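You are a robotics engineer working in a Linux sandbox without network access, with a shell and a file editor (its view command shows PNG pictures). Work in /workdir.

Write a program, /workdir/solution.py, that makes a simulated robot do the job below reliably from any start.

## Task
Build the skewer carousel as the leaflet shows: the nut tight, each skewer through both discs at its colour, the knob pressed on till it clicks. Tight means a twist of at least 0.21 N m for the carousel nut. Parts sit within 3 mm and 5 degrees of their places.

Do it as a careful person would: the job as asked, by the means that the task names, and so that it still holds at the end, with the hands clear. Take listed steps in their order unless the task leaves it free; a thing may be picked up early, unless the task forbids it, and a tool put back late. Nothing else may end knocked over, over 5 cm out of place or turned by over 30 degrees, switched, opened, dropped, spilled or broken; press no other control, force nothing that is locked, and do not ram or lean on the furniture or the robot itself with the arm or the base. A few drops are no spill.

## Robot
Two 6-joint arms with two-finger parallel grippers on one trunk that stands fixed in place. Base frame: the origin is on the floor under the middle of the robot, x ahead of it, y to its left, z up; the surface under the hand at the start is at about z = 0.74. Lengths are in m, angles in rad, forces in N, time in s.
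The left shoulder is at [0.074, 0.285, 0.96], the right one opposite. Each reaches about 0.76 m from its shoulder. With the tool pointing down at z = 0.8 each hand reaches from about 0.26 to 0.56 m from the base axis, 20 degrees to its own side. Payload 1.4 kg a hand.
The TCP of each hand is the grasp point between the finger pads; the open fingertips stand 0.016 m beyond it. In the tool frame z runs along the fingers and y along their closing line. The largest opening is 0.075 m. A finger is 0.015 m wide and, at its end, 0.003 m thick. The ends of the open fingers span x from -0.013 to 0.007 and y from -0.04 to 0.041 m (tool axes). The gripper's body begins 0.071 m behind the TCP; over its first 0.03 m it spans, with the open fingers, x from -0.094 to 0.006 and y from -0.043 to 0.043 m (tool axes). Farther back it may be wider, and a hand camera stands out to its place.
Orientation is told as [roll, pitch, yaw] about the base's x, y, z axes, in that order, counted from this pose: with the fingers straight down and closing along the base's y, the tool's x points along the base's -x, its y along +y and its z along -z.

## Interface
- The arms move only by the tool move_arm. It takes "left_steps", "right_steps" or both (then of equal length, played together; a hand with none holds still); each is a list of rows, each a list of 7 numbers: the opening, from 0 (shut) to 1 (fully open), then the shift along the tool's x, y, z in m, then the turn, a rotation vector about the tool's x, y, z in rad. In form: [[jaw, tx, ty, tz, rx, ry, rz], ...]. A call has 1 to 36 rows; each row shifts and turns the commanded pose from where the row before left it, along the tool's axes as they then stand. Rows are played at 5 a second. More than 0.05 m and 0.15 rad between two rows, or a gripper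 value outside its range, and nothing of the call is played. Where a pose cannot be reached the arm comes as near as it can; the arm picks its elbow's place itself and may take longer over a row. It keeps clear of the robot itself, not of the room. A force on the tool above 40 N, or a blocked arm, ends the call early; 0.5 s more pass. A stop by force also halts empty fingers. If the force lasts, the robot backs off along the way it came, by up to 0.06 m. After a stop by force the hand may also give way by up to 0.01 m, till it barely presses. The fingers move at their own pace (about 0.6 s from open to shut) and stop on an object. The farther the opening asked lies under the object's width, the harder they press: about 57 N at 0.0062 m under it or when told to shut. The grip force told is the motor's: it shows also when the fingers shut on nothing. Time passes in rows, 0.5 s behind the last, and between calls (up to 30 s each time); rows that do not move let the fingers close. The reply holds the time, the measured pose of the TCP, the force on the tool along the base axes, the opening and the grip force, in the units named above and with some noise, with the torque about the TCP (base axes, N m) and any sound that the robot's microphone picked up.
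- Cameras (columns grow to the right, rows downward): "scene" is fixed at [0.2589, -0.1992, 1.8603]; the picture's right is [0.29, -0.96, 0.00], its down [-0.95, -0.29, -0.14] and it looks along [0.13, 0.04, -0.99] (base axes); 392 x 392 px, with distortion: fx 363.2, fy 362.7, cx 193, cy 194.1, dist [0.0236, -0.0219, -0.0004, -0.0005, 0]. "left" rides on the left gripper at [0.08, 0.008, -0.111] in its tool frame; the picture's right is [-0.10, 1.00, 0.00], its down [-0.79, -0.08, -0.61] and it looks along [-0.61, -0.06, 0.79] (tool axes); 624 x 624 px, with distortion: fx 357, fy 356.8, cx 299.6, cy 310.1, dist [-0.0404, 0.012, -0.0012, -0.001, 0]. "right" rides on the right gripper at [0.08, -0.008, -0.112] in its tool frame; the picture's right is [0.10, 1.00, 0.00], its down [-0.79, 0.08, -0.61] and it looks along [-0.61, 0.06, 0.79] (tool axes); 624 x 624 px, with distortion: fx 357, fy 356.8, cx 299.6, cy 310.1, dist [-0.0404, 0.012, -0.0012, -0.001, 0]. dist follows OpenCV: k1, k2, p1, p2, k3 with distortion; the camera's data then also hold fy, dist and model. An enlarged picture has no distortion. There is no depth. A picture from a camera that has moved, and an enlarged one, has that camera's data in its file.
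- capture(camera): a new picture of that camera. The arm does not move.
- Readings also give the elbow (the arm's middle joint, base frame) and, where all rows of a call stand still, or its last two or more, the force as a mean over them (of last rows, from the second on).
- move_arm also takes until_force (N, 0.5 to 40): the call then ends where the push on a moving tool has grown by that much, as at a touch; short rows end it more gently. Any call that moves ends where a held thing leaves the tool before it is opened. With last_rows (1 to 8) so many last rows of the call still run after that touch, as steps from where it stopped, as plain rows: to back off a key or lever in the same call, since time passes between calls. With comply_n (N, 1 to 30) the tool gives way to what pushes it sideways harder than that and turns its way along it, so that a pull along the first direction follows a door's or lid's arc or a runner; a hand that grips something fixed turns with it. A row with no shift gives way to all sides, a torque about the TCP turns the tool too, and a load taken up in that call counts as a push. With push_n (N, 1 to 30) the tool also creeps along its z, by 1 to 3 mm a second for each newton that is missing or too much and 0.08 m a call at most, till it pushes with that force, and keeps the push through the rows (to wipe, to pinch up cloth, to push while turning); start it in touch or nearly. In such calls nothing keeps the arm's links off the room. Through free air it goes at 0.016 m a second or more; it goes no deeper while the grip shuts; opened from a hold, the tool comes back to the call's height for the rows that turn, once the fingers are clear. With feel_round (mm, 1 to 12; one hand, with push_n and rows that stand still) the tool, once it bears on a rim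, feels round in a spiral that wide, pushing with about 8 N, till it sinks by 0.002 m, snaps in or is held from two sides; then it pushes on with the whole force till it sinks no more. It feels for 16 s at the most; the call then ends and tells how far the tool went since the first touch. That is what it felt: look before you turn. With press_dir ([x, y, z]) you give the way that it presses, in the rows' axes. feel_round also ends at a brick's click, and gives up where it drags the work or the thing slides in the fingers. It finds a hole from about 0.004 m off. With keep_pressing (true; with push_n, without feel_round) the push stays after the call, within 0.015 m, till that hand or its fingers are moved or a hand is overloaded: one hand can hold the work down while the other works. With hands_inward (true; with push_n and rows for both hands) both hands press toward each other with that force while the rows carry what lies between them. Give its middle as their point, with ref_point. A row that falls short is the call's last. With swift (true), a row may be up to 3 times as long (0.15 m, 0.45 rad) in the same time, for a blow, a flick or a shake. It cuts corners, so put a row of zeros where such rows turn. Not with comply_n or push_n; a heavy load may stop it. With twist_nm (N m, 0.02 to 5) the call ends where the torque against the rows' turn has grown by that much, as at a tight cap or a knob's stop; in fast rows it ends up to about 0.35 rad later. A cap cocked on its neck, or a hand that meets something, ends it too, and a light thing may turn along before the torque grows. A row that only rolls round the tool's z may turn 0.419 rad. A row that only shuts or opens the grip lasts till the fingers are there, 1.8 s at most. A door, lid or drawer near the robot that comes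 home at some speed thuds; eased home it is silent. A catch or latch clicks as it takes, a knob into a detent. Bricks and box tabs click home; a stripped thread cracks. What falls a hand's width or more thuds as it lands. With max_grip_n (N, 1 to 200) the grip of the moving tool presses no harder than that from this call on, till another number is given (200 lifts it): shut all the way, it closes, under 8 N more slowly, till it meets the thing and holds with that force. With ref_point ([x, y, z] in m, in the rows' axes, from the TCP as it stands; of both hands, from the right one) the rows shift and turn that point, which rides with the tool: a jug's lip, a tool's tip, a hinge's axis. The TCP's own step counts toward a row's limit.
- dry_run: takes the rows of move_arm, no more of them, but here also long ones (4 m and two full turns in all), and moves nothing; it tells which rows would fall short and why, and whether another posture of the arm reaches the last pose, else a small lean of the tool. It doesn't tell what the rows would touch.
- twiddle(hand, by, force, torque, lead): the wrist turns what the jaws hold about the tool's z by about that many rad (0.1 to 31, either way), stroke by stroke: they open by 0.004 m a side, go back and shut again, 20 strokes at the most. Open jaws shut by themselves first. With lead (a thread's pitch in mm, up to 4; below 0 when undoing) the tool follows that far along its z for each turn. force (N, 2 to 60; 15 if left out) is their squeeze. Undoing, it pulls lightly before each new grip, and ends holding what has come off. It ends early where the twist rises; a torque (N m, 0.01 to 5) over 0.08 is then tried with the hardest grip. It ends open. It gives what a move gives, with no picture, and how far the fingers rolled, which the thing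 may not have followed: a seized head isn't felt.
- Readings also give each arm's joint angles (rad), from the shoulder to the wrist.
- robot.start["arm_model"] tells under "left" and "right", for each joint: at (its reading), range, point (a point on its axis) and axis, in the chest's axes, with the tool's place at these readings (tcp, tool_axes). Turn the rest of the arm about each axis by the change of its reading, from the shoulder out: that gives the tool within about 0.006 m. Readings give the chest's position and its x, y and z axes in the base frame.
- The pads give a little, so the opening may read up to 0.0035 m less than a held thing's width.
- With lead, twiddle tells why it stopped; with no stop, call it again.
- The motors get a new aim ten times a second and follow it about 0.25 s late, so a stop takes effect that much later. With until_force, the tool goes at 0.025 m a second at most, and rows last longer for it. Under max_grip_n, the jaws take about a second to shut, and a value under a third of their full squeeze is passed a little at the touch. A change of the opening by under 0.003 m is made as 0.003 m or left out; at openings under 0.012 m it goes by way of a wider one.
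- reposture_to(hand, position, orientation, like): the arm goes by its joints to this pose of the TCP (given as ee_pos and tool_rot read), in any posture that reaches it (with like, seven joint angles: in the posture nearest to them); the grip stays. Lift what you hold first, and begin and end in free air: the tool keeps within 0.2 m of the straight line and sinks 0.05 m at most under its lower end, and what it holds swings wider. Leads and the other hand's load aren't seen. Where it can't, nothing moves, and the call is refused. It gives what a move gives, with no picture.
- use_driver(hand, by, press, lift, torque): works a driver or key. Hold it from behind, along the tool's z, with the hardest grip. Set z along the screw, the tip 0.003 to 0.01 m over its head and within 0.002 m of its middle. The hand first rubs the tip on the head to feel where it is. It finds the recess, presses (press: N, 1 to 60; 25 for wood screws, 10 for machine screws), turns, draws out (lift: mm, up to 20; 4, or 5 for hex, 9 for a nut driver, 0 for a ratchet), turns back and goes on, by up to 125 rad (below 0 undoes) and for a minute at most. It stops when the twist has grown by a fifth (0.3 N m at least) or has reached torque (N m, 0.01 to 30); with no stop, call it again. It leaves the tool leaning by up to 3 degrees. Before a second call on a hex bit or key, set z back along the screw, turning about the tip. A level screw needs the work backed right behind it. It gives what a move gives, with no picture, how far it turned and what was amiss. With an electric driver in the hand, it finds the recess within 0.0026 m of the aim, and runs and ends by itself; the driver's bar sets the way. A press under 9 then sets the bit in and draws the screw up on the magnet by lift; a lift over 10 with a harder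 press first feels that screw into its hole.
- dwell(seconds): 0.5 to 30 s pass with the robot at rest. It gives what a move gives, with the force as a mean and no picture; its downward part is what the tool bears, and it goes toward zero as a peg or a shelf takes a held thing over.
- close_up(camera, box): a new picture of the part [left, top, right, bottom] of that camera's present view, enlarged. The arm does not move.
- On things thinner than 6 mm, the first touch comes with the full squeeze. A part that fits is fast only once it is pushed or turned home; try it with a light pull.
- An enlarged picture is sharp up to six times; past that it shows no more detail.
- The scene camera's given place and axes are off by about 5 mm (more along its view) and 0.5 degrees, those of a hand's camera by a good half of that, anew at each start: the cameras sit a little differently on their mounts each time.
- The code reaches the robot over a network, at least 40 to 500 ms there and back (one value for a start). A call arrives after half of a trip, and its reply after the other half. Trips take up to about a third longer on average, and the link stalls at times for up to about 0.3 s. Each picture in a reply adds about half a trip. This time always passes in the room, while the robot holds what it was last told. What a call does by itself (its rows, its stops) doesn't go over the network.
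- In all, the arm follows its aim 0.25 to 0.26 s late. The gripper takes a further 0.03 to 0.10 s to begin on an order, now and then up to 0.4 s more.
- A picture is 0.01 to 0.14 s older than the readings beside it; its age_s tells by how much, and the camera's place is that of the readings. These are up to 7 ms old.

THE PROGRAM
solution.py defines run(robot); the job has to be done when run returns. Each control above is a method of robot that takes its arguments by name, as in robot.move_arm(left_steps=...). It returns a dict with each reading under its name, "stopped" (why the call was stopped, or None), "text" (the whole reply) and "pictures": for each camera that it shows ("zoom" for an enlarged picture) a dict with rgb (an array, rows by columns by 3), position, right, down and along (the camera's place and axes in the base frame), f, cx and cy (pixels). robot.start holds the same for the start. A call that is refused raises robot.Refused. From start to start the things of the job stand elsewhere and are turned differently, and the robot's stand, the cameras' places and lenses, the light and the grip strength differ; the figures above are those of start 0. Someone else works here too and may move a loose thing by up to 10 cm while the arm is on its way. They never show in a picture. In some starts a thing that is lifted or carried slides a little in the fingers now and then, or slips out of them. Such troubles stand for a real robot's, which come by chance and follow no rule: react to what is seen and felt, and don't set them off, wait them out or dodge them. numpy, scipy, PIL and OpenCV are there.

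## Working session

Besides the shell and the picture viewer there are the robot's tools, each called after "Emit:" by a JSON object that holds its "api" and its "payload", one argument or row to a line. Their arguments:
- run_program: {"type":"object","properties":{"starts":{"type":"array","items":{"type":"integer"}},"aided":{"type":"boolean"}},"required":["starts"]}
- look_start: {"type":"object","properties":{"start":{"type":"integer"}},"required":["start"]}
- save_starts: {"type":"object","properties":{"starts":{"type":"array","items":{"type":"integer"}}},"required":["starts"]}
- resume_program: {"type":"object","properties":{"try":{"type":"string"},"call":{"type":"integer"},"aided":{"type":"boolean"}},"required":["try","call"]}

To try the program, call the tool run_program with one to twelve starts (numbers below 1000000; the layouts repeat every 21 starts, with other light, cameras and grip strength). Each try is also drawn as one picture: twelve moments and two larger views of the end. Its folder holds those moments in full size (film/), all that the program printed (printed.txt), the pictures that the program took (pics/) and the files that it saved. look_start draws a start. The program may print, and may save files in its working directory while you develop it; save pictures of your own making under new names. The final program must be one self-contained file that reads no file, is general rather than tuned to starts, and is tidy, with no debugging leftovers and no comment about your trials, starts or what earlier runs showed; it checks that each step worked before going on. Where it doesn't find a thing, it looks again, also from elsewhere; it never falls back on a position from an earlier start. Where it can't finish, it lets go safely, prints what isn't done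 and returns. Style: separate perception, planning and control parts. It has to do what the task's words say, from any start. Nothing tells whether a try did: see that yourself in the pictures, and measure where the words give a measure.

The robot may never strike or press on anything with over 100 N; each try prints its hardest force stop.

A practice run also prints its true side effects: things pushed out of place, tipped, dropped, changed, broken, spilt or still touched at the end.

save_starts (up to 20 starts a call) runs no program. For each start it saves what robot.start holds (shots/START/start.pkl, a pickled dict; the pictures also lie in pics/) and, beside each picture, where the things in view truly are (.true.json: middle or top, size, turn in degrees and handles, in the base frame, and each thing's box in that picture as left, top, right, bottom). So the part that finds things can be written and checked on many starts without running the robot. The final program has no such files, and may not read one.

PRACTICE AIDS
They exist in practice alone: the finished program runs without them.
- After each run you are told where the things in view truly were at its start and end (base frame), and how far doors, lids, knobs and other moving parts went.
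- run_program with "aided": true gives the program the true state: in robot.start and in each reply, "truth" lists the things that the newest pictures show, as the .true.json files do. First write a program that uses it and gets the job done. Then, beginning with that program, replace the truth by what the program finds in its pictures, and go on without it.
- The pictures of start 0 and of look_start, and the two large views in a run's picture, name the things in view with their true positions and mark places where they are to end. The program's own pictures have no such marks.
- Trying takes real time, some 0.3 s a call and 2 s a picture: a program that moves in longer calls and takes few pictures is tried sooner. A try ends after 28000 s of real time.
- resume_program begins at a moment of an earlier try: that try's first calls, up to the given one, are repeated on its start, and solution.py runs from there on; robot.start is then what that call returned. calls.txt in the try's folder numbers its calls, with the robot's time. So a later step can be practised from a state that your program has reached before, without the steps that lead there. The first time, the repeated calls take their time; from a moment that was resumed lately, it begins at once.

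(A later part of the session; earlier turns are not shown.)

```bash
cd /workdir && grep -a "^RESULT\|Traceback\|Error" runs/065_*/log.txt | cut -c6-200
```

```text
065_start1034/log.txt:RESULT 0 drip pan ok 7 lowered 1 swing 0.1 | jams 0 swing 0.5 | e [ 1.8 -2.2  0. ] 5.6
065_start1034/log.txt:RESULT 1 drip pan ok 6 lowered 6 swing 0.7 | jams 0 swing 0.3 | e [1.1 1.3 0. ] 4.4
065_start1034/log.txt:RESULT 2 drip pan ok 54 lowered 5 swing 2.0 | jams 1 swing 13.7 | e [0.9 2.7 0. ] -7.3
065_start1034/log.txt:RESULT 3 ? T:the foot is not where it was
065_start1034/log.txt:RESULT 4 drip pan ok 6 lowered 4 swing 0.3 | jams 0 swing 0.1 | e [-1.2 -1.4  0. ] 7.3
065_start1034/log.txt:RESULT 5 drip pan ok 8 lowered 17 swing 1.1 | jams 0 swing 0.6 | e [-1.5  0.3  0. ] 7.5
065_start1034/log.txt:RESULT 6 drip pan ok 123 lowered 9 swing 34.3 | jams 1 swing 6.7 | e [-1.7 -2.5  0. ] -7.6
065_start1034/log.txt:Traceback (most recent call last):
065_start2107/log.txt:RESULT 0 drip pan ok 10 lowered 5 swing 0.7 | jams 0 swing 0.0 | e [-1.4  2.1  0. ] -4.7
065_start2107/log.txt:RESULT 1 drip pan ok 9 lowered 2 swing 0.8 | jams 0 swing 0.1 | e [1.5 0.7 0. ] -4.6
065_start2107/log.txt:RESULT 2 drip pan ok 69 lowered 1 swing 5.7 | jams 0 swing 0.1 | e [ 2.1 -0.7  0. ] 5.0
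065_start2107/log.txt:Traceback (most recent call last):
065_start23/log.txt:RESULT 0 drip pan ok 22 lowered 2 swing 6.1 | jams 2 swing 17.4 | e [ 0.  -1.5  0. ] 6.7
065_start23/log.txt:RESULT 1 ? T:the foot is not where it was
065_start23/log.txt:RESULT 2 drip pan ok 37 lowered 1 swing 6.9 | jams 1 swing 1.3 | e [ 2.3 -1.3  0. ] -5.2
065_start23/log.txt:RESULT 3 ? T:the foot is not where it was
065_start23/log.txt:RESULT 4 ? T:the drip pan has slid in the fingers
065_start23/log.txt:RESULT 5 ? T:the drip pan has slid in the fingers
065_start23/log.txt:RESULT 6 ? T:the drip pan has slid in the fingers
065_start23/log.txt:RESULT 7 silver disc ok 22 lowered 14 swing 6.0 | jams 0 swing 1.2 | e [ 1.2 -1.   0. ] -4.5
065_start23/log.txt:RESULT 8 silver disc ? T:out of reach swing 29.9 | jams 0 swing 0.0 | e [ 0.6 -0.8  0. ] -4.6
065_start23/log.txt:Traceback (most recent call last):
065_start37/log.txt:RESULT 0 drip pan ok 14 lowered 1 swing 0.0 | jams 2 swing 11.6 | e [0.6 1.3 0. ] 6.1
065_start37/log.txt:RESULT 1 ? T:the foot is not where it was
065_start37/log.txt:RESULT 2 drip pan ok 21 lowered 1 swing 0.9 | jams 1 swing 10.6 | e [-1.3 -2.   0. ] 5.8
065_start37/log.txt:RESULT 3 ? T:the foot is not where it was
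065_start37/log.txt:RESULT 4 drip pan ok 8 lowered 2 swing 0.0 | jams 1 swing 11.7 | e [1.3 0.  0. ] 3.2
065_start37/log.txt:RESULT 5 ? T:the foot is not where it was
065_start37/log.txt:RESULT 6 drip pan ok 49 lowered 25 swing 15.9 | jams 0 swing 15.3 | e [-1.1 -2.5  0. ] -3.6
065_start37/log.txt:RESULT 7 ? T:the foot is not where it was
065_start37/log.txt:RESULT 8 ? T:no foot is to be seen
065_start37/log.txt:RESULT 9 ? T:no free route
065_start37/log.txt:RESULT 10 ? T:out of reach
065_start37/log.txt:RESULT 11 ? T:no viewpoint
065_start37/log.txt:RESULT 12 ? T:no free route
065_start37/log.txt:RESULT 13 ? T:no viewpoint
```

```bash
cd /workdir && awk '/pick drip/{f=1} f' runs/065_start37/log.txt | head -150 | cut -c1-170
```

```text
pick drip pan left direct  cost 0.1 lean 50 at [ 391.5 -202.9  746.3] tilt 1
    c143 r travel off [ 1.7 -2.2  0. ] rot 0.5 F [ 0.1  2.3 -3.2] Mz 0.02 gap 39.8
    c145 l travel off [-1.2 -1.6 -0.4] rot 0.3 F [-0.8  1.9  1.3] Mz 0.01 gap 46.0
  [61 c146 l] look drip pan 0.67 tilt 0.2 err [2.9 2.3 4.4] yaw 1.0 true tilt 0 change [ 1.3 -0.1  6.1] [ 0.3 -0.6  0.1]
  [62 c148 l] look drip pan 0.63 tilt 0.3 err [2.5 1.1 0.4] yaw 0.4 true tilt 0 change [-0.6 -0.7  0.4] [ 0.1 -0.2 -0.6]
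    c151 l sink off [-0.3  0.4  0.6] rot 0.1 F [-0.9  1.8  0.5] Mz -0.04 gap 46.0
    c152 l shut off [0.2 0.  0.7] rot 0.2 F [-0.2  0.8  0.8] Mz -0.01 gap 31.2
  [63 c154 l] load drip pan 0.69 tilt 1.4 err [ 1.6 -0.   2.6] yaw 0.9 true tilt 2 change [ 0.7 -0.6  1.8] [-0.2 -0.   0. ]
    c155 l travel off [-4.7  3.7 -6.8] rot 2.1 F [ 2.9 -1.4 -1. ] Mz 0.00 gap 31.2
  [64 c157 l] look foot 0.66 tilt 0.4 err [1.4 2.5 1.7] yaw 1.9 true tilt 0 change [-0.9 -1.4  1.6] [-0.2  0.1  1.6]
  [65 c158 l] load drip pan 0.69 tilt 2.1 err [ 1.4  1.9 -0.6] yaw 0.4 true tilt 2 change [ 0.1 -0.2 -0.3] [0.1 0.  0. ]
    c159 l sink off [-0.6  0.9  0.1] rot 0.2 F [ 0.  -0.4 -0.3] Mz 0.06 gap 31.2
    c160 l gate off [ 0.1  0.1 -0.2] rot 0.3 F [-0.5  0.2  0.1] Mz -0.03 gap 31.2
    c161 l sink off [ 0.4 -0.6  0.4] rot 0.2 F [ 0.  -0.1 -0.5] Mz -0.02 gap 31.2
    c162 l sink off [-0.2 -0.9  0.5] rot 0.2 F [-0.6 -0.6  0.5] Mz -0.05 gap 31.2
    c163 l gate off [ 0.2 -0.6  0.3] rot 0.3 F [-1.   0.   0.4] Mz -0.02 gap 31.2
    c164 l sink off [ 0.9 -2.6 14. ] rot 1.0 F [-1.  -0.2  1.7] Mz -0.07 gap 31.2 STOP
    c165 l sink off [ 0.5 -3.  13.8] rot 1.3 F [-1.8  1.7 -0.6] Mz 0.00 gap 31.2 STOP
BLOCKED at 153.8
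    c167 l wriggle 3 off [0.2 0.1 3.3] rot 1.1 F [-6.   6.1  4.8] Mz 0.05 gap 31.2
    c168 l wriggle 2 off [-0.2 -0.5  2.9] rot 2.4 F [-6.2  6.5  8.9] Mz 0.00 gap 31.2
    c169 l wriggle 1 off [-0.9 -1.2  2.9] rot 4.0 F [-4.8  4.6  5.3] Mz 0.01 gap 31.2
    c170 l wriggle 0 off [ 0.  -0.2  2.6] rot 5.3 F [-5.2  4.7  6.6] Mz 0.05 gap 31.2
    c171 l wriggle 1 off [-0.3 -0.8  2.5] rot 4.9 F [-4.4  5.7  6.9] Mz -0.12 gap 31.2
    c172 l wriggle 2 off [-0.5 -0.9  2.6] rot 4.4 F [-2.7  5.4  8.9] Mz -0.40 gap 31.2
    c173 l wriggle 1 off [-0.2  0.   2.6] rot 4.5 F [-5.8  5.2  4.5] Mz 0.03 gap 31.2
    c174 l wriggle 0 off [-0.   0.   0.7] rot 5.5 F [-2.9  0.4  0.2] Mz 0.04 gap 31.2
    c175 l sink off [-0.3  0.7  0.5] rot 0.2 F [-0.1 -0.6  0.8] Mz 0.04 gap 31.2
    c176 l sink off [-0.9  0.1 -1.9] rot 0.3 F [ 0.5 -0.9  1.2] Mz -0.03 gap 31.2
release at 119.1 planned 121.0 seat 12.0
  [66 c177 l] load drip pan 0.64 tilt 0.1 err [ 1.3  2.  -0.6] yaw 1.1 true tilt 0 change [ 0.  -0.1  0. ] [-0. -0. -0.]
    c179 l lift off [ 0.2  0.5 -2.6] rot 0.3 F [  4.2  -4.3 -10.4] Mz -0.08 gap 31.2
    c180 l lift off [-1.7  2.8 -5.1] rot 1.3 F [  5.9  -5.5 -13.1] Mz -0.03 gap 31.2
    c181 l lift off [-4.3  5.4 -8. ] rot 2.4 F [  6.5  -4.7 -17.1] Mz 0.01 gap 31.2
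JAM
  [67 c183 l] load drip pan 0.62 tilt 1.3 err [0.9 0.7 0.1] yaw -0.4 true tilt 2 change [ 0.3 -0.2 -0.2] [-1.5 -1.4  0. ]
    c185 l lift off [ 0.3 -0.1 -3.3] rot 0.4 F [ 3.2 -1.8 -9.8] Mz -0.16 gap 31.2
    c186 l lift off [-1.6  2.4 -5.4] rot 1.2 F [  7.7  -7.6 -13.4] Mz 0.05 gap 31.2
    c187 l lift off [-7.1  8.  -8.3] rot 2.8 F [  5.8  -4.  -16.6] Mz -0.01 gap 31.2
JAM
  [68 c189 l] slid drip pan 0.62 tilt 1.3 err [-0.2  0.6  0.6] yaw -0.6 true tilt 1 change [ 0.3 -0.3 -0.1] [-3.3 -2.7 -0. ]
  [69 c192 l] slid drip pan 0.65 tilt 1.9 err [0.8 1.1 0.2] yaw -2.8 true tilt 2 change [ 0.8 -1.  -0.2] [-4.1 -3.3  0.1]
RESULT 0 drip pan ok 14 lowered 1 swing 0.0 | jams 2 swing 11.6 | e [0.6 1.3 0. ] 6.1
  [70 c193 l] load drip pan 0.65 tilt 1.9 err [0.8 1.  0.2] yaw -2.8 true tilt 2 change [-0.  0. -0.] [0. 0. 0.]
    c195 l travel off [-4.2  5.6 -3.7] rot 1.7 F [-3.4  6.  -2.3] Mz -0.02 gap 31.2
    c200 l sink off [-1.   0.7  2.8] rot 0.4 F [ 1.5 -2.9 -2. ] Mz -0.05 gap 31.2
    c201 l sink off [-0.1 -0.7  1.4] rot 0.2 F [-0.4  0.5  0.1] Mz 0.00 gap 31.2 STOP
pick drip pan left direct  cost 0.4 lean 50 at [ 393.  -204.6  749.7] tilt 0
    c206 l travel off [-0.8  0.3 -3.8] rot 1.0 F [ 2.6 -3.7 -0.7] Mz -0.01 gap 46.0
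  [71 c207 l] look drip pan 0.71 tilt 0.3 err [0.2 0.5 2.4] yaw -1.1 true tilt 0 change [-0.8 -0.1  0.7] [ 0.  -0.1  0.9]
  [72 c209 l] look drip pan 0.62 tilt 0.2 err [-0.2  1.   1. ] yaw -0.7 true tilt 0 change [-0.4  0.4 -1.4] [0.1 0.  0.4]
    c212 l sink off [0.4 0.1 1.8] rot 0.4 F [ 0.5 -0.6  1.5] Mz 0.03 gap 46.0
    c213 l sink off [ 0.5 -0.8 -0.5] rot 0.1 F [-3.2  6.   3.2] Mz 0.03 gap 46.0
    c215 l shut off [ 0.6 -0.6 -0.2] rot 0.4 F [ 0.8 -1.4  0.2] Mz 0.00 gap 31.2
  [73 c217 l] load drip pan 0.70 tilt 2.0 err [ 1.4 -0.2  2.9] yaw -1.1 true tilt 2 change [ 1.6 -1.1  1.2] [ 0.2  0.1 -0. ]
    c218 l travel off [-5.4  3.6 -6.8] rot 1.8 F [ 0.5 -1.8 -1. ] Mz -0.01 gap 31.2
  [74 c220 l] look foot 0.23 tilt 2.6 err [ 0.3  0.6 34.4] yaw 1.7 true tilt 0 change [-19.7  20.2  34.5] [-1.7 -1.9  6.9]
RESULT 1 ? T:the foot is not where it was
    c225 l travel off [ 0.3  2.  -0.6] rot 0.2 F [-1.1 -2.3 -3.7] Mz -0.01 gap 31.2
    c227 r travel off [-0.6 -2.2  1.1] rot 0.4 F [-2.2 -3.4 -1.8] Mz 0.05 gap 39.8
    c229 r travel off [ 0.5 -1.9  0.8] rot 0.8 F [-1.3 -0.5 -1.1] Mz -0.06 gap 39.8
    c231 r travel off [-0.6 -2.7  2.4] rot 0.7 F [-5.1 -2.9 -2.2] Mz -0.04 gap 39.8
    c233 r travel off [-0.7 -0.5  0.7] rot 0.6 F [-0.7 -1.6 -1.5] Mz 0.01 gap 39.8
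  [75 c234 r] first foot 0.89 tilt 0.6 err [0.9 4.  1.1] yaw -5.3 true tilt 0
    c235 r travel off [-1.3 -3.2  1.9] rot 0.9 F [2.5 2.  0.9] Mz -0.03 gap 39.8
   pairs foot 0 0.89 0.80
   believe low 0 hue 1.00 apart 2.2 0.7
  [76 c236 r] found foot 0.82 tilt 0.5 err [1.4 2.9 0.7] yaw -1.2 true tilt 0
  [77 c236 r] found foot 0.72 tilt 0.0 err [ 1.9  3.7 -0. ] yaw 0.7 true tilt 0
    c237 r travel off [-2.4 -2.5  0.9] rot 0.6 F [ 0.  -1.5 -0.9] Mz 0.06 gap 39.8
  [78 c239 r] look foot 0.73 tilt 0.4 err [1.2 4.  2.1] yaw -0.2 true tilt 0 change [0.  1.2 2.2] [ 0.3 -0.2 -0.2]
    c240 r travel off [ 1.9 -3.5  1.2] rot 0.8 F [ 1.5 -3.2  2.4] Mz -0.03 gap 39.8
    c242 l travel off [-5.6  4.  -6.5] rot 2.0 F [ 0.3  0.7 -0.4] Mz -0.02 gap 31.2
  [79 c244 l] look foot 0.76 tilt 0.3 err [ 0.1  0.1 -0.1] yaw 2.1 true tilt 0 change [-0.7 -3.4 -0.1] [-0.4 -0.2  2.2]
  [80 c245 l] load drip pan 0.69 tilt 2.4 err [ 0.9 -0.4 -0.3] yaw -1.6 true tilt 2 change [ 0.1 -0.2 -0.2] [ 0.1  0.1 -0. ]
    c246 l sink off [ 0.4 -0.5  0.6] rot 0.1 F [ 0.4 -0.5 -0.5] Mz -0.03 gap 31.2
    c247 l gate off [ 0.3  0.2 -0.2] rot 0.2 F [ 1.6 -1.5 -0.6] Mz 0.00 gap 31.2
    c248 l sink off [-1.5 -0.4  1.6] rot 0.1 F [ 0.3  0.5 -0.3] Mz -0.06 gap 31.2
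    c249 l sink off [ 0.5  1.2 -0.8] rot 0.3 F [ 0.5  0.  -1.3] Mz 0.05 gap 31.2
    c250 l sink off [ 1.4 -0.4 -0.5] rot 0.2 F [-1.7  2.5 -1.6] Mz -0.10 gap 31.2
    c254 l gate off [0.4 0.  0.8] rot 0.4 F [ 3.  -1.7 -2.4] Mz 0.02 gap 31.2
    c255 l sink off [ 2.1  0.8 15.5] rot 1.1 F [ 1.4  1.2 -1. ] Mz -0.02 gap 31.2 STOP
    c256 l sink off [ 2.7  1.3 15.1] rot 1.4 F [-1.8  1.6  0.7] Mz 0.03 gap 31.2 STOP
BLOCKED at 155.1
    c258 l wriggle 3 off [-0.  -0.7  3.6] rot 1.3 F [-8.1  7.5  7.9] Mz -0.01 gap 31.2
    c259 l wriggle 2 off [ 0.2 -0.6  3.3] rot 2.8 F [-6.3  6.   7.7] Mz 0.02 gap 31.2
    c260 l wriggle 1 off [-0.3 -0.6  2.7] rot 4.2 F [-3.8  3.7  6.4] Mz 0.03 gap 31.2
    c261 l wriggle 0 off [-0.4 -0.4  2.2] rot 6.1 F [-2.2  2.6  7.5] Mz 0.02 gap 31.2
    c262 l wriggle 1 off [ 0.1 -1.2  2.6] rot 5.6 F [-3.9  6.3  4.5] Mz -0.20 gap 31.2
    c263 l wriggle 2 off [ 0.2 -1.4  2.8] rot 4.5 F [-3.5  6.   5. ] Mz -0.35 gap 31.2
    c264 l wriggle 1 off [-0.1 -1.8  2.5] rot 4.9 F [-5.8  5.   6. ] Mz -0.02 gap 31.2
    c265 l wriggle 0 off [ 0.3 -1.   2.4] rot 5.9 F [-5.4  3.9  5.5] Mz 0.00 gap 31.2
    c266 l wriggle 1 off [ 0.1 -1.3  2.2] rot 5.5 F [-3.2  5.2  6.6] Mz -0.11 gap 31.2
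    c267 l wriggle 2 off [ 0.1 -1.4  2.5] rot 4.8 F [-3.3  5.7  4.9] Mz -0.33 gap 31.2
    c268 l wriggle 1 off [ 0.2 -1.3  2.5] rot 4.9 F [-2.4  2.7  6.1] Mz -0.16 gap 31.2
    c269 l wriggle 0 off [-0.1 -0.5  0.5] rot 5.9 F [ 1.3 -1.2  2.1] Mz 0.01 gap 31.2
    c270 l sink off [-0.3 -1.   1. ] rot 0.4 F [ 0.3 -0.1  1.6] Mz -0.01 gap 31.2
    c271 l sink off [-0.1 -0.4  0.3] rot 0.5 F [-0.6  0.6  0.1] Mz -0.01 gap 31.2
release at 121.3 planned 121.0 seat 12.0
  [81 c272 l] load drip pan 0.65 tilt 0.8 err [ 0.1 -0.3 -0. ] yaw -0.1 true tilt 1 change [-0.6  0.4  0.2] [0.5 0.8 0. ]
    c274 l lift off [-0.  -0.4 -2.3] rot 0.3 F [  7.2  -5.6 -10.9] Mz -0.08 gap 31.2
    c275 l lift off [-3.4  2.  -5.3] rot 1.7 F [  5.4  -4.1 -14.2] Mz 0.01 gap 31.2
    c276 l lift off [-6.9  5.5 -8.9] rot 2.4 F [  5.1  -5.  -17.5] Mz -0.03 gap 31.2
JAM
  [82 c278 l] load drip pan 0.60 tilt 1.2 err [ 1.1 -0.8 -0. ] yaw 0.1 true tilt 1 change [ 0.7 -0.6 -0.3] [-1.6 -2.   0. ]
  [83 c281 l] slid drip pan 0.65 tilt 1.1 err [1.9 0.5 1.9] yaw 3.3 true tilt 1 change [ 0.7 -0.5 -0.3] [-5.2 -6.1 -0.1]
RESULT 2 drip pan ok 21 lowered 1 swing 0.9 | jams 1 swing 10.6 | e [-1.3 -2.   0. ] 5.8
  [84 c282 l] load drip pan 0.65 tilt 1.1 err [1.9 0.6 1.9] yaw 3.2 true tilt 1 change [ 0.  0. -0.] [ 0.  0. -0.]
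    c284 l travel off [-3.3  4.9 -2. ] rot 1.5 F [-2.2  4.3 -2. ] Mz 0.06 gap 31.2
    c289 l sink off [-3.4  4.9 24.5] rot 1.2 F [-0.8  1.  -2.8] Mz -0.02 gap 31.2 STOP
    c290 l sink off [-0.8  0.9  1.6] rot 0.3 F [-3.3  5.6 -0.9] Mz -0.02 gap 31.2
    c291 l sink off [ 0.1 -0.2  1. ] rot 0.1 F [-1.9  3.7 -0.7] Mz -0.01 gap 31.2
pick drip pan left direct  cost 0.4 lean 50 at [ 391.9 -204.2  749.8] tilt 0
    c296 l travel off [-0.7  1.8 -2.8] rot 0.6 F [ 3.2 -4.4 -1. ] Mz 0.01 gap 46.0
  [85 c297 l] look drip pan 0.75 tilt 0.2 err [-0.3 -0.3  0.8] yaw 1.6 true tilt 0 change [-1.5  0.4 -1. ] [ 0.1  0.4 -1.5]
  [86 c299 l] look drip pan 0.63 tilt 0.2 err [ 0.2 -0.5  0.4] yaw 1.1 true tilt 0 change [ 0.5 -0.  -0.4] [ 0.  -0.1 -0.4]
    c303 l sink off [-1.   1.1 -0.4] rot 0.3 F [0.  0.4 2.1] Mz 0.01 gap 46.0
    c305 l shut off [0.1 0.1 0.4] rot 0.2 F [0.2 1.1 0.7] Mz 0.00 gap 31.2
  [87 c307 l] load drip pan 0.70 tilt 1.5 err [ 0.4 -2.5  2.5] yaw 1.2 true tilt 2 change [ 1.5 -0.8  1. ] [-0.1 -0.  -0. ]
    c308 l travel off [-5.7  3.2 -7.1] rot 2.0 F [ 2.7 -1.  -0.7] Mz -0.04 gap 31.2
  [88 c310 l] look foot 0.18 tilt 6.5 err [ 2.2 -1.7 39.3] yaw 1.3 true tilt 0 change [-20.8   8.6  39.9] [-5.5 -3.6 -4.2]
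RESULT 3 ? T:the foot is not where it was
    c315 l travel off [-0.3  1.6 -1.2] rot 0.2 F [ 0.1  1.8 -0.6] Mz 0.04 gap 31.2
    c317 r travel off [-2.8 -3.3 -1. ] rot 0.6 F [-3.1 -3.4 -0.3] Mz 0.09 gap 39.8
    c319 r travel off [ 0.  -1.6 -1. ] rot 0.8 F [2.7 3.  1.1] Mz -0.03 gap 39.8
    c321 r travel off [-1.1 -2.5 -1.1] rot 0.9 F [1.1 1.  2. ] Mz -0.06 gap 39.8
    c323 r travel off [-0.8 -1.4 -3. ] rot 0.9 F [1.5 1.3 0.2] Mz 0.03 gap 39.8
  [89 c324 r] first foot 0.85 tilt 0.5 err [1.2 2.3 1.8] yaw 5.3 true tilt 0
    c325 r travel off [ 0.  -3.  -1.3] rot 1.1 F [-0.6  0.2  0.2] Mz 0.00 gap 39.8
   pairs foot 0 0.85 0.80
   believe low 0 hue 1.00 apart 2.3 0.4
  [90 c326 r] found foot 0.81 tilt 0.4 err [1.3 1.6 1. ] yaw -1.9 true tilt 0
  [91 c326 r] found foot 0.73 tilt 0.2 err [ 1.   1.7 -0.3] yaw -2.6 true tilt 0
    c327 r travel off [-1.4 -2.5 -1.5] rot 1.0 F [-1.9 -3.1 -0.9] Mz 0.04 gap 39.8
  [92 c329 r] look foot 0.74 tilt 0.3 err [1.2 1.1 0.9] yaw 0.6 true tilt 0 change [ 0.2 -0.   0.9] [ 0.2 -0.   2.8]
    c331 r travel off [ 3.3 -3.8  0.5] rot 0.9 F [ 0.3  2.  -1.6] Mz -0.01 gap 39.8
    c333 l travel off [-6.1  4.  -5.2] rot 2.2 F [ 1.9 -1.1 -1.1] Mz 0.00 gap 31.2
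  [93 c335 l] look foot 0.77 tilt 0.2 err [ 0.5 -0.  -0. ] yaw -1.0 true tilt 0 change [ 0.  -1.7 -0. ] [-0.3 -0.3  0. ]
  [94 c336 l] load drip pan 0.67 tilt 2.6 err [ 1.3 -0.3 -0.5] yaw 1.7 true tilt 3 change [ 0.  -0.4 -0.1] [ 0.   0.1 -0. ]
    c337 l sink off [0.5 0.5 0.4] rot 0.4 F [-0.7 -0.1 -0.4] Mz 0.00 gap 31.2
    c339 l gate off [-0.5 -0.1 -0.5] rot 0.1 F [-1.8  1.3 -2.6] Mz -0.01 gap 31.2
    c340 l sink off [-0.9  0.5 -0.3] rot 0.3 F [ 0.2  0.3 -0.2] Mz -0.01 gap 31.2
    c341 l sink off [ 0.7 -1.5 -0.5] rot 0.8 F [-0.5  0.4 -0.4] Mz -0.04 gap 31.2
    c345 l gate off [-0.6  0.5 -0.8] rot 0.4 F [ 1.5 -3.4 -2.4] Mz 0.10 gap 31.2
    c346 l sink off [ 0.2 -0.9 14. ] rot 0.7 F [ 0.   0.3 -3.3] Mz 0.00 gap 31.2 STOP
    c347 l sink off [ 0.2 -0.9  2.5] rot 0.3 F [ 0.8 -1.3  0.5] Mz -0.02 gap 31.2
    c348 l sink off [ 0.5 -0.5 -0.7] rot 0.2 F [ 0.5 -1.2  1.1] Mz -0.06 gap 31.2
    c349 l sink off [ 0.4 -0.2  2.6] rot 0.5 F [ 1.3 -0.7  1. ] Mz -0.06 gap 31.2
    c350 l sink off [ 0.3 -0.2 -0.6] rot 0.5 F [ 1.1 -0.3  0.9] Mz 0.01 gap 31.2
release at 120.4 planned 121.0 seat 12.0
```

```bash
cd /workdir && for s in 1034 2107 23; do grep -a -A14 Traceback runs/065_start$s/log.txt | grep -v "^    \|\^" | cut -c1-150 | tail -5; done
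```

```text
  File "solution.py", line 2768, in run
  File "solution.py", line 2765, in experiment
  File "solution.py", line 2179, in put_down
<run_path>.Trouble: there is no place for the drip pan

  File "solution.py", line 2768, in run
  File "solution.py", line 2765, in experiment
  File "solution.py", line 2179, in put_down
<run_path>.Trouble: there is no place for the drip pan

  File "solution.py", line 2768, in run
  File "solution.py", line 2765, in experiment
  File "solution.py", line 2179, in put_down
<run_path>.Trouble: there is no place for the silver disc
```

```bash
cd /workdir && awk '/^RESULT 1 /{f=1} /^RESULT 2 /{f=0} f' runs/065_start2107/log.txt | cut -c1-170; echo; echo ======; awk '/^RESULT 1 /{f=1} /^RESULT 2 /{f=0} f' runs/065_start1034/log.txt | cut -c1-170
```

```text
RESULT 1 drip pan ok 9 lowered 2 swing 0.8 | jams 0 swing 0.1 | e [1.5 0.7 0. ] -4.6
    c243 l travel off [-3.7  2.6 -6.5] rot 1.6 F [ 3.3 -0.6 -1.9] Mz -0.03 gap 31.1
  [73 c245 l] look foot 0.70 tilt 0.3 err [-9.3  4.8  0.6] yaw -1.5 true tilt 0 change [-0.5 -0.5  0.6] [-0.2  0.  -2.4]
  [74 c246 l] load drip pan 0.67 tilt 1.6 err [-7.7  3.8 -0.5] yaw -4.4 true tilt 2 change [-0.  -0.  -0.1] [0. 0. 0.]
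    c247 l sink off [-1.1  1.5  1.5] rot 0.9 F [ 0.1 -0.6 -1.5] Mz 0.00 gap 31.1
    c248 l sink off [-0.4  0.7 -0.8] rot 0.3 F [ 0.  -0.2 -1.2] Mz -0.02 gap 31.1
    c250 l gate off [ 0.2 -0.6 -0. ] rot 0.3 F [-1.2  1.5 -4.3] Mz 0.02 gap 31.1
    c251 l sink off [0.4 0.8 1.4] rot 0.3 F [-0.2 -1.1 -0.3] Mz -0.02 gap 31.1
    c252 l sink off [-0.7 -1.  -1.4] rot 0.8 F [0.1 0.3 0.4] Mz -0.03 gap 31.1
    c255 l gate off [-0.1 -0.2  0.4] rot 0.1 F [ 1.9 -0.1 -4.8] Mz 0.00 gap 31.1
    c256 l sink off [-0.6 -0.8 15.1] rot 0.7 F [-0.8  1.2  0.9] Mz -0.01 gap 31.1 STOP
    c257 l sink off [-0.8 -1.  14.8] rot 0.8 F [-2.4  0.8  0.7] Mz -0.03 gap 31.1 STOP
BLOCKED at 154.9
    c259 l wriggle 3 off [-0.9 -0.8  2.9] rot 1.3 F [-6.4  6.5  6.9] Mz 0.02 gap 31.1
    c260 l wriggle 2 off [-0.9 -1.   2.8] rot 2.4 F [-5.8  4.7  5.5] Mz 0.00 gap 31.1
    c261 l wriggle 1 off [-1.1 -1.   2.5] rot 4.0 F [-5.2  5.1  5.2] Mz 0.02 gap 31.1
    c262 l wriggle 0 off [-0.2 -0.3  2. ] rot 5.3 F [-5.5  4.3  5.6] Mz 0.02 gap 31.1
    c263 l wriggle 1 off [ 0.1 -0.1  1.8] rot 4.8 F [-2.4  5.3  6.6] Mz -0.19 gap 31.1
    c264 l wriggle 2 off [-0.1 -0.4  1.4] rot 4.1 F [-5.7  7.8  6.8] Mz -0.35 gap 31.1
    c265 l sink off [-0.6 -0.5 13. ] rot 0.3 F [-2.7  2.8  1.4] Mz -0.12 gap 31.1 STOP
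    c266 l sink off [-0.3 -0.3 13.2] rot 0.4 F [-3.   2.6  0.4] Mz -0.08 gap 31.1 STOP
BLOCKED at 153.2
  [75 c267 l] load drip pan 0.66 tilt 0.7 err [-8.4  3.3 -0.8] yaw -4.0 true tilt 0 change [-0. -0.  0.] [ 0.4  0.4 -0. ]
    c272 l gate off [-1.   0.7 -1.4] rot 0.6 F [ 0.2  0.2 -2. ] Mz -0.06 gap 31.1
    c273 l sink off [ 0.  -0.3 15.1] rot 0.4 F [-2.3  1.4  0.1] Mz -0.04 gap 31.1 STOP
    c274 l sink off [-0.  -0.2 14.9] rot 0.5 F [-2.5  2.4  0.6] Mz -0.02 gap 31.1 STOP
BLOCKED at 155.0
    c276 l wriggle 3 off [-1.  -1.1  2.9] rot 1.1 F [-5.   4.9  6. ] Mz -0.01 gap 31.1
    c277 l wriggle 2 off [-0.9 -1.2  2.5] rot 2.8 F [-4.   4.5  8.3] Mz 0.03 gap 31.1
    c278 l wriggle 1 off [-1.  -1.3  2.1] rot 4.0 F [-5.2  5.9  5.6] Mz 0.04 gap 31.1
    c279 l wriggle 0 off [-0.5 -0.7  1.9] rot 5.6 F [-5.2  4.8  4. ] Mz -0.01 gap 31.1
    c280 l wriggle 1 off [ 0.  -0.4  1.9] rot 5.1 F [-2.7  5.7  9.8] Mz -0.17 gap 31.1
    c281 l wriggle 2 off [-0.1 -0.4  1.5] rot 4.4 F [-2.7  5.5  9.5] Mz -0.25 gap 31.1
    c282 l sink off [-0.5 -0.5 12.9] rot 0.4 F [-3.5  3.3  2.4] Mz -0.12 gap 31.1 STOP
    c283 l sink off [-0.4 -0.3 13.2] rot 0.5 F [-2.2  3.3  0.6] Mz -0.12 gap 31.1 STOP
BLOCKED at 153.2
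  [76 c284 l] load drip pan 0.67 tilt 0.2 err [-8.7  3.3 -0.7] yaw -4.2 true tilt 0 change [-0.1  0.1  0. ] [0.1 0.1 0. ]
    c289 l gate off [-0.7  0.6 -0.6] rot 0.2 F [ 1.6 -1.4 -1.3] Mz -0.02 gap 31.1
    c290 l sink off [ 0.4  0.4 16. ] rot 0.5 F [-4.5  3.2  4.2] Mz -0.01 gap 31.1 STOP
    c291 l sink off [ 0.1  0.2 15.3] rot 0.9 F [-4.6  2.9  6.7] Mz -0.04 gap 31.1 STOP
BLOCKED at 155.4
    c293 l wriggle 3 off [-0.2 -0.6  3.5] rot 1.4 F [-7.8  7.1 12.9] Mz 0.03 gap 31.1
    c294 l wriggle 2 off [-0.6 -1.2  3.2] rot 2.8 F [-9.4  9.7 11.3] Mz 0.07 gap 31.1
    c295 l wriggle 1 off [-0.6 -1.7  3. ] rot 4.3 F [-9.2  8.5 11.6] Mz 0.03 gap 31.1
    c296 l wriggle 0 off [ 0.1 -1.3  2.9] rot 5.6 F [-8.3  9.  11.8] Mz 0.03 gap 31.1
    c297 l wriggle 1 off [ 0.4 -0.9  3. ] rot 4.9 F [-7.8  9.2 13.1] Mz -0.20 gap 31.1
    c298 l wriggle 2 off [ 0.6 -1.1  2.9] rot 4.2 F [-6.8  9.4 14.4] Mz -0.21 gap 31.1
    c299 l wriggle 3 off [ 0.4 -1.   2.9] rot 3.0 F [-6.4  8.7 12.2] Mz -0.28 gap 31.1
    c300 l wriggle 2 off [-0.1 -2.1  3.1] rot 3.3 F [-9.1  8.3 12.3] Mz -0.03 gap 31.1
    c301 l wriggle 1 off [-0.3 -2.3  3.1] rot 4.4 F [-9.4  8.1 11.1] Mz 0.02 gap 31.1
    c302 l wriggle 0 off [ 0.6 -2.   3. ] rot 5.6 F [-8.1  8.2  9.9] Mz 0.01 gap 31.1
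    c303 l wriggle 1 off [ 0.8 -1.5  2.8] rot 4.9 F [-7.   7.7 10.5] Mz -0.18 gap 31.1
    c304 l wriggle 2 off [ 0.8 -1.5  2.8] rot 4.0 F [-7.2  9.1 11.4] Mz -0.30 gap 31.1
    c305 l wriggle 1 off [ 0.1 -2.4  3. ] rot 4.5 F [-5.6  5.7  9.5] Mz -0.04 gap 31.1
    c306 l wriggle 0 off [ 0.3 -2.   2.8] rot 5.8 F [-9.   8.6 10.9] Mz 0.03 gap 31.1
    c307 l wriggle 1 off [ 0.9 -1.6  2.9] rot 5.3 F [-6.   7.9  7. ] Mz -0.10 gap 31.1
    c308 l wriggle 2 off [ 1.  -1.4  2.8] rot 4.0 F [-4.2  6.9  9.7] Mz -0.18 gap 31.1
    c309 l wriggle 3 off [ 1.1 -1.5  2.7] rot 2.8 F [-8.   9.3 10.7] Mz -0.28 gap 31.1
    c310 l wriggle 2 off [ 0.6 -2.2  3.1] rot 3.1 F [-7.8  7.   8.5] Mz -0.04 gap 31.1
    c311 l sink off [ 0.5 -2.6 14.5] rot 0.8 F [-5.3  4.8  3.5] Mz 0.00 gap 31.1 STOP
    c312 l sink off [ 0.5 -2.8 15. ] rot 0.6 F [-2.4  2.8  0.5] Mz -0.02 gap 31.1 STOP
BLOCKED at 155.0
  [77 c313 l] slid drip pan 0.64 tilt 4.9 err [-9.4  3.3 -0.6] yaw -4.1 true tilt 5 change [-1.5  1.8  0.5] [3.8 3.3 0.4]
    c318 l gate off [-0.5  0.1 -1. ] rot 0.4 F [-2.7  1.3 -2.6] Mz 0.05 gap 31.1
    c319 l sink off [-0.  -0.3  1.7] rot 0.4 F [ 0.5 -0.3  0.7] Mz 0.01 gap 31.1
    c320 l sink off [-0.1 -0.1  1. ] rot 0.5 F [-1.8  1.2 -2.9] Mz -0.01 gap 31.1
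    c321 l sink off [ 0.4 -0.   0.3] rot 0.1 F [ 0.4 -0.4  0.5] Mz -0.03 gap 31.1
release at 121.3 planned 121.0 seat 12.0
  [78 c322 l] load drip pan 0.69 tilt 0.3 err [-7.4  4.1  0.9] yaw -4.2 true tilt 0 change [-0.   0.1  0.1] [-0.1 -0.1  0. ]
    c324 l lift off [ 0.5  0.7 -3.3] rot 0.4 F [ 4.3 -4.8 -8. ] Mz -0.02 gap 31.1
    c325 l lift off [ 0.1  1.3 -0.6] rot 0.7 F [ 1.9 -2.5 -4.8] Mz 0.06 gap 31.1
    c326 l lift off [ 0.2  1.2 -3.8] rot 0.7 F [ 3.8 -5.1 -9.9] Mz 0.08 gap 31.1
    c327 l lift off [-1.2  0.1  1.4] rot 0.5 F [ 5.3 -5.  -5.1] Mz 0.10 gap 31.1
    c328 l lift off [-1.1  0.1 -2.1] rot 0.4 F [ 3.9 -4.  -6.2] Mz 0.06 gap 31.1
    c329 l lift off [-1.1 -0.2  0.3] rot 0.2 F [-0.1 -0.2 -3.3] Mz -0.02 gap 31.1
    c330 l lift off [-0.7  0.3  0.1] rot 0.4 F [-1.2  0.9 -3.8] Mz 0.00 gap 31.1
    c331 l lift off [-0.7 -0.5 -0.7] rot 0.3 F [ 1.  -0.3 -3.8] Mz 0.05 gap 31.1
    c332 l lift off [-0.3 -0.1  0.5] rot 0.3 F [ 1.7 -1.2 -2.9] Mz 0.00 gap 31.1
    c333 l lift off [ 0.2  0.1 -1. ] rot 0.3 F [-0.6 -1.7 -3.7] Mz 0.03 gap 31.1
    c334 l lift off [0.2 0.9 0.2] rot 0.4 F [ 2.1 -1.7 -3.4] Mz 0.03 gap 31.1
    c335 l lift off [-0.2  0.1 -0.6] rot 0.2 F [ 0.  -0.3 -3.4] Mz 0.01 gap 31.1
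    c336 l lift off [-0.2 -0.8  0.9] rot 0.3 F [-0.1  0.1 -4.8] Mz -0.01 gap 31.1
    c337 l lift off [ 0.3  0.2 -0.4] rot 0.2 F [-1.9 -0.8 -4.5] Mz 0.03 gap 31.1
    c338 l lift off [-0.9  0.4  0.1] rot 0.3 F [ 1.  -0.1 -4.5] Mz -0.05 gap 31.1
    c339 l lift off [ 0.9 -0.4  0.4] rot 0.2 F [-0.8 -0.9 -2.5] Mz 0.04 gap 31.1
    c340 l lift off [ 0.3  0.5 -1.5] rot 0.1 F [ 2.4 -3.  -2.5] Mz 0.03 gap 31.1
    c341 l lift off [0.5 0.2 0.1] rot 0.3 F [ 0.8 -0.3 -3.4] Mz -0.01 gap 31.1
  [79 c343 l] load drip pan 0.67 tilt 0.2 err [-8.3  3.3 -0.2] yaw -4.3 true tilt 0 change [ 0.1 -0.1 -0.2] [ 0.1  0.  -0. ]

======
RESULT 1 drip pan ok 6 lowered 6 swing 0.7 | jams 0 swing 0.3 | e [1.1 1.3 0. ] 4.4
    c248 l travel off [-4.   3.9 -7.6] rot 1.6 F [ 0.  -0.1 -4.3] Mz 0.05 gap 31.2
  [75 c250 l] look foot 0.74 tilt 0.1 err [12.4  7.3 -0.9] yaw -0.7 true tilt 0 change [-0.9  0.9 -0.8] [ 0.  -0.   0.2]
  [76 c251 l] load drip pan 0.63 tilt 1.5 err [14.1  6.  -0.8] yaw 5.4 true tilt 1 change [0. 0. 0.] [ 0.  0. -0.]
    c252 l sink off [-0.4  0.7  3. ] rot 0.8 F [-1.  -1.  -0.1] Mz 0.04 gap 31.2
    c253 l sink off [-0.  -0.3 -1.2] rot 0.2 F [ 1.2 -0.5 -0.8] Mz 0.03 gap 31.2
    c257 l gate off [-0.6  0.8 -1.7] rot 0.1 F [ 3.2 -2.4 -1.9] Mz 0.00 gap 31.2
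    c258 l sink off [-0.   0.6  2.1] rot 0.3 F [-1.9  1.3 -1.4] Mz 0.01 gap 31.2
    c259 l sink off [-0.4  0.2 -0.2] rot 0.0 F [-3.3  1.9 -2.2] Mz -0.01 gap 31.2
    c260 l sink off [ 1.2 -2.3  1.5] rot 0.5 F [ 1.9 -1.8 -0.7] Mz 0.03 gap 31.2
    c261 l sink off [ 1.3 -2.   1.2] rot 0.5 F [ 0.9 -1.8 -0.5] Mz 0.01 gap 31.2
    c265 l gate off [ 0.9 -1.3  2.1] rot 0.3 F [ 3.6 -4.4 -2.6] Mz -0.03 gap 31.2
    c266 l sink off [-0.  -1.5 18.3] rot 0.6 F [-0.3  0.4  0.4] Mz 0.01 gap 31.2 STOP
    c267 l sink off [-0.3 -2.  18.1] rot 0.9 F [-1.2  1.6  2.7] Mz 0.05 gap 31.2 STOP
BLOCKED at 158.1
    c269 l wriggle 3 off [ 0.5 -0.4  3.7] rot 1.2 F [-6.1  4.   4.8] Mz -0.01 gap 31.2
    c270 l wriggle 2 off [ 0.9 -0.6  3.8] rot 2.4 F [-4.4  4.   4.1] Mz 0.00 gap 31.2
    c271 l wriggle 1 off [ 1.  -0.6  3.9] rot 4.1 F [-5.2  2.7  2.5] Mz 0.03 gap 31.2
    c272 l wriggle 0 off [ 1.5 -0.8  3.7] rot 5.6 F [-4.   2.4  3.8] Mz 0.06 gap 31.2
    c273 l wriggle 1 off [ 0.9 -1.5  3.5] rot 5.0 F [-2.4  1.4  4. ] Mz -0.10 gap 31.2
    c274 l wriggle 2 off [ 0.4 -1.3  2.6] rot 3.5 F [-1.4  2.8  4.7] Mz -0.08 gap 31.2
    c275 l wriggle 3 off [ 0.4 -1.3  2.5] rot 1.8 F [-2.8  2.3  7. ] Mz -0.12 gap 31.2
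    c276 l wriggle 4 off [ 0.4 -1.3  2.5] rot 0.6 F [-0.1  2.   7.4] Mz -0.08 gap 31.2
    c277 l wriggle 5 off [ 0.2 -1.2  1.8] rot 1.2 F [ 1.  -1.6  1. ] Mz 0.00 gap 31.2
    c278 l wriggle 6 off [ 0.4 -1.   1.4] rot 2.4 F [-0.1 -2.   1.2] Mz -0.01 gap 31.2
    c279 l sink off [ 0.7 -2.8 14.2] rot 1.0 F [-2.7  2.8  2.5] Mz 0.01 gap 31.2 STOP
    c280 l sink off [ 1.1 -2.8 14.5] rot 0.9 F [-0.4 -0.7  0.7] Mz 0.04 gap 31.2 STOP
BLOCKED at 154.5
  [77 c281 l] load drip pan 0.63 tilt 0.6 err [14.2  5.1 -1.3] yaw 5.4 true tilt 1 change [-0.1  0.1  0. ] [ 0.3  0.3 -0. ]
    c286 l gate off [-0.6  0.4  0.2] rot 0.3 F [-1.4  1.4 -0.8] Mz 0.01 gap 31.2
    c287 l sink off [ 0.3 -0.8 19.2] rot 0.2 F [ 3.8 -2.5  0.6] Mz -0.01 gap 31.2 STOP
    c288 l sink off [-0.2 -1.1 18.7] rot 0.4 F [-2.4  0.7 -1.1] Mz -0.03 gap 31.2 STOP
BLOCKED at 158.7
    c290 l wriggle 3 off [0.3 0.5 3.2] rot 1.1 F [-1.5  1.4  5.5] Mz 0.00 gap 31.2
    c291 l wriggle 2 off [ 0.9 -0.7  3.9] rot 2.4 F [-5.8  4.9  4.2] Mz 0.03 gap 31.2
    c292 l wriggle 1 off [ 1.3 -0.9  4. ] rot 3.9 F [-3.   2.5  4.6] Mz 0.02 gap 31.2
    c293 l wriggle 0 off [ 1.4 -1.6  1.6] rot 5.4 F [-3.1 -0.4 -0.7] Mz 0.05 gap 31.2
    c294 l wriggle 1 off [ 1.4 -1.4  0.7] rot 4.9 F [-1.4  0.  -3.1] Mz -0.01 gap 31.2
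    c295 l sink off [ 0.5 -2.3 15.6] rot 0.3 F [-2.   0.4 -1.3] Mz -0.02 gap 31.2 STOP
    c296 l sink off [ 0.7 -2.2 15.2] rot 0.5 F [-1.6  0.3 -1.6] Mz 0.01 gap 31.2 STOP
BLOCKED at 155.2
  [78 c297 l] load drip pan 0.65 tilt 0.4 err [13.9  4.8 -2.5] yaw 5.1 true tilt 1 change [ 0.1 -0.1 -0. ] [0.1 0.1 0. ]
    c302 l gate off [-1.1  1.2 -0.3] rot 0.3 F [-2.9  3.3  3.5] Mz -0.05 gap 31.2
    c303 l sink off [ 1.2 -1.9 13. ] rot 0.6 F [-2.3  0.9  1.3] Mz 0.01 gap 31.2 STOP
    c304 l sink off [ 1.3 -2.  12.9] rot 0.8 F [-2.5  1.9 -0.2] Mz 0.02 gap 31.2 STOP
BLOCKED at 152.9
    c306 l wriggle 3 off [ 0.6 -0.6  4.1] rot 0.6 F [-8.8  4.7  8.1] Mz 0.27 gap 31.2
    c307 l wriggle 4 off [ 0.4 -0.6  3.9] rot 0.3 F [-8.1  6.1  8.5] Mz 0.05 gap 31.2
    c308 l wriggle 5 off [ 0.2 -0.9  3.8] rot 1.2 F [-4.   3.2  8.9] Mz 0.01 gap 31.2
    c309 l wriggle 6 off [ 0.8 -0.9  3.6] rot 2.6 F [-6.7  6.   8.2] Mz 0.02 gap 31.2
    c310 l wriggle 7 off [ 0.7 -0.4  2.4] rot 4.1 F [-3.8  2.5  7.6] Mz -0.03 gap 31.2
    c311 l wriggle 8 off [-0.3 -1.  -0.8] rot 5.4 F [ 0.8  0.1 -0.7] Mz -0.13 gap 31.2
    c312 l sink off [ 0.8 -0.3  2.6] rot 0.3 F [-2.3  0.1  3.8] Mz 0.00 gap 31.2
    c313 l sink off [0.4 0.2 0.5] rot 0.3 F [-1.3 -1.6  2. ] Mz 0.01 gap 31.2
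    c314 l sink off [ 0.5 -0.  17.3] rot 0.4 F [-1.8 -0.9 -3.9] Mz 0.05 gap 31.2 STOP
    c315 l sink off [ 0.5 -0.1 15.8] rot 0.3 F [-2.4  0.1 -2.2] Mz 0.12 gap 31.2 STOP
    c316 l sink off [ 0.3 -0.1 10.2] rot 0.2 F [ 0.5 -1.5 -5.7] Mz 0.03 gap 31.2 STOP
    c317 l sink off [ 1.  -0.1  6.1] rot 0.2 F [-4.   2.9  6.2] Mz 0.07 gap 31.2
    c318 l sink off [-0.1 -0.3 -1.8] rot 0.2 F [ 0.5 -0.4  0.4] Mz -0.05 gap 31.2
release at 119.2 planned 121.0 seat 12.0
  [79 c319 l] load drip pan 0.61 tilt 1.5 err [14.1  4.6 -1.3] yaw 6.5 true tilt 1 change [-0.3  0.1  0.1] [ 1.   1.1 -0. ]
    c321 l lift off [-0.3 -0.  -3. ] rot 0.4 F [  5.6  -5.1 -12.7] Mz 0.00 gap 31.2
    c322 l lift off [-4.4  3.5 -6.1] rot 1.6 F [  4.9  -4.9 -14. ] Mz -0.02 gap 31.2
    c323 l lift off [-7.5  6.2 -8.9] rot 3.0 F [  3.3  -3.8 -16.8] Mz -0.03 gap 31.2
JAM
  [80 c325 l] slid drip pan 0.55 tilt 1.6 err [14.9  5.6  0.7] yaw 7.3 true tilt 2 change [ 0.5 -0.3 -0.1] [-2.8 -3.1 -0. ]
  [81 c328 l] slid drip pan 0.66 tilt 1.4 err [14.6  4.2  1.6] yaw 7.0 true tilt 1 change [ 2.1 -1.8 -0.5] [-6.2 -7.3 -0.5]
```

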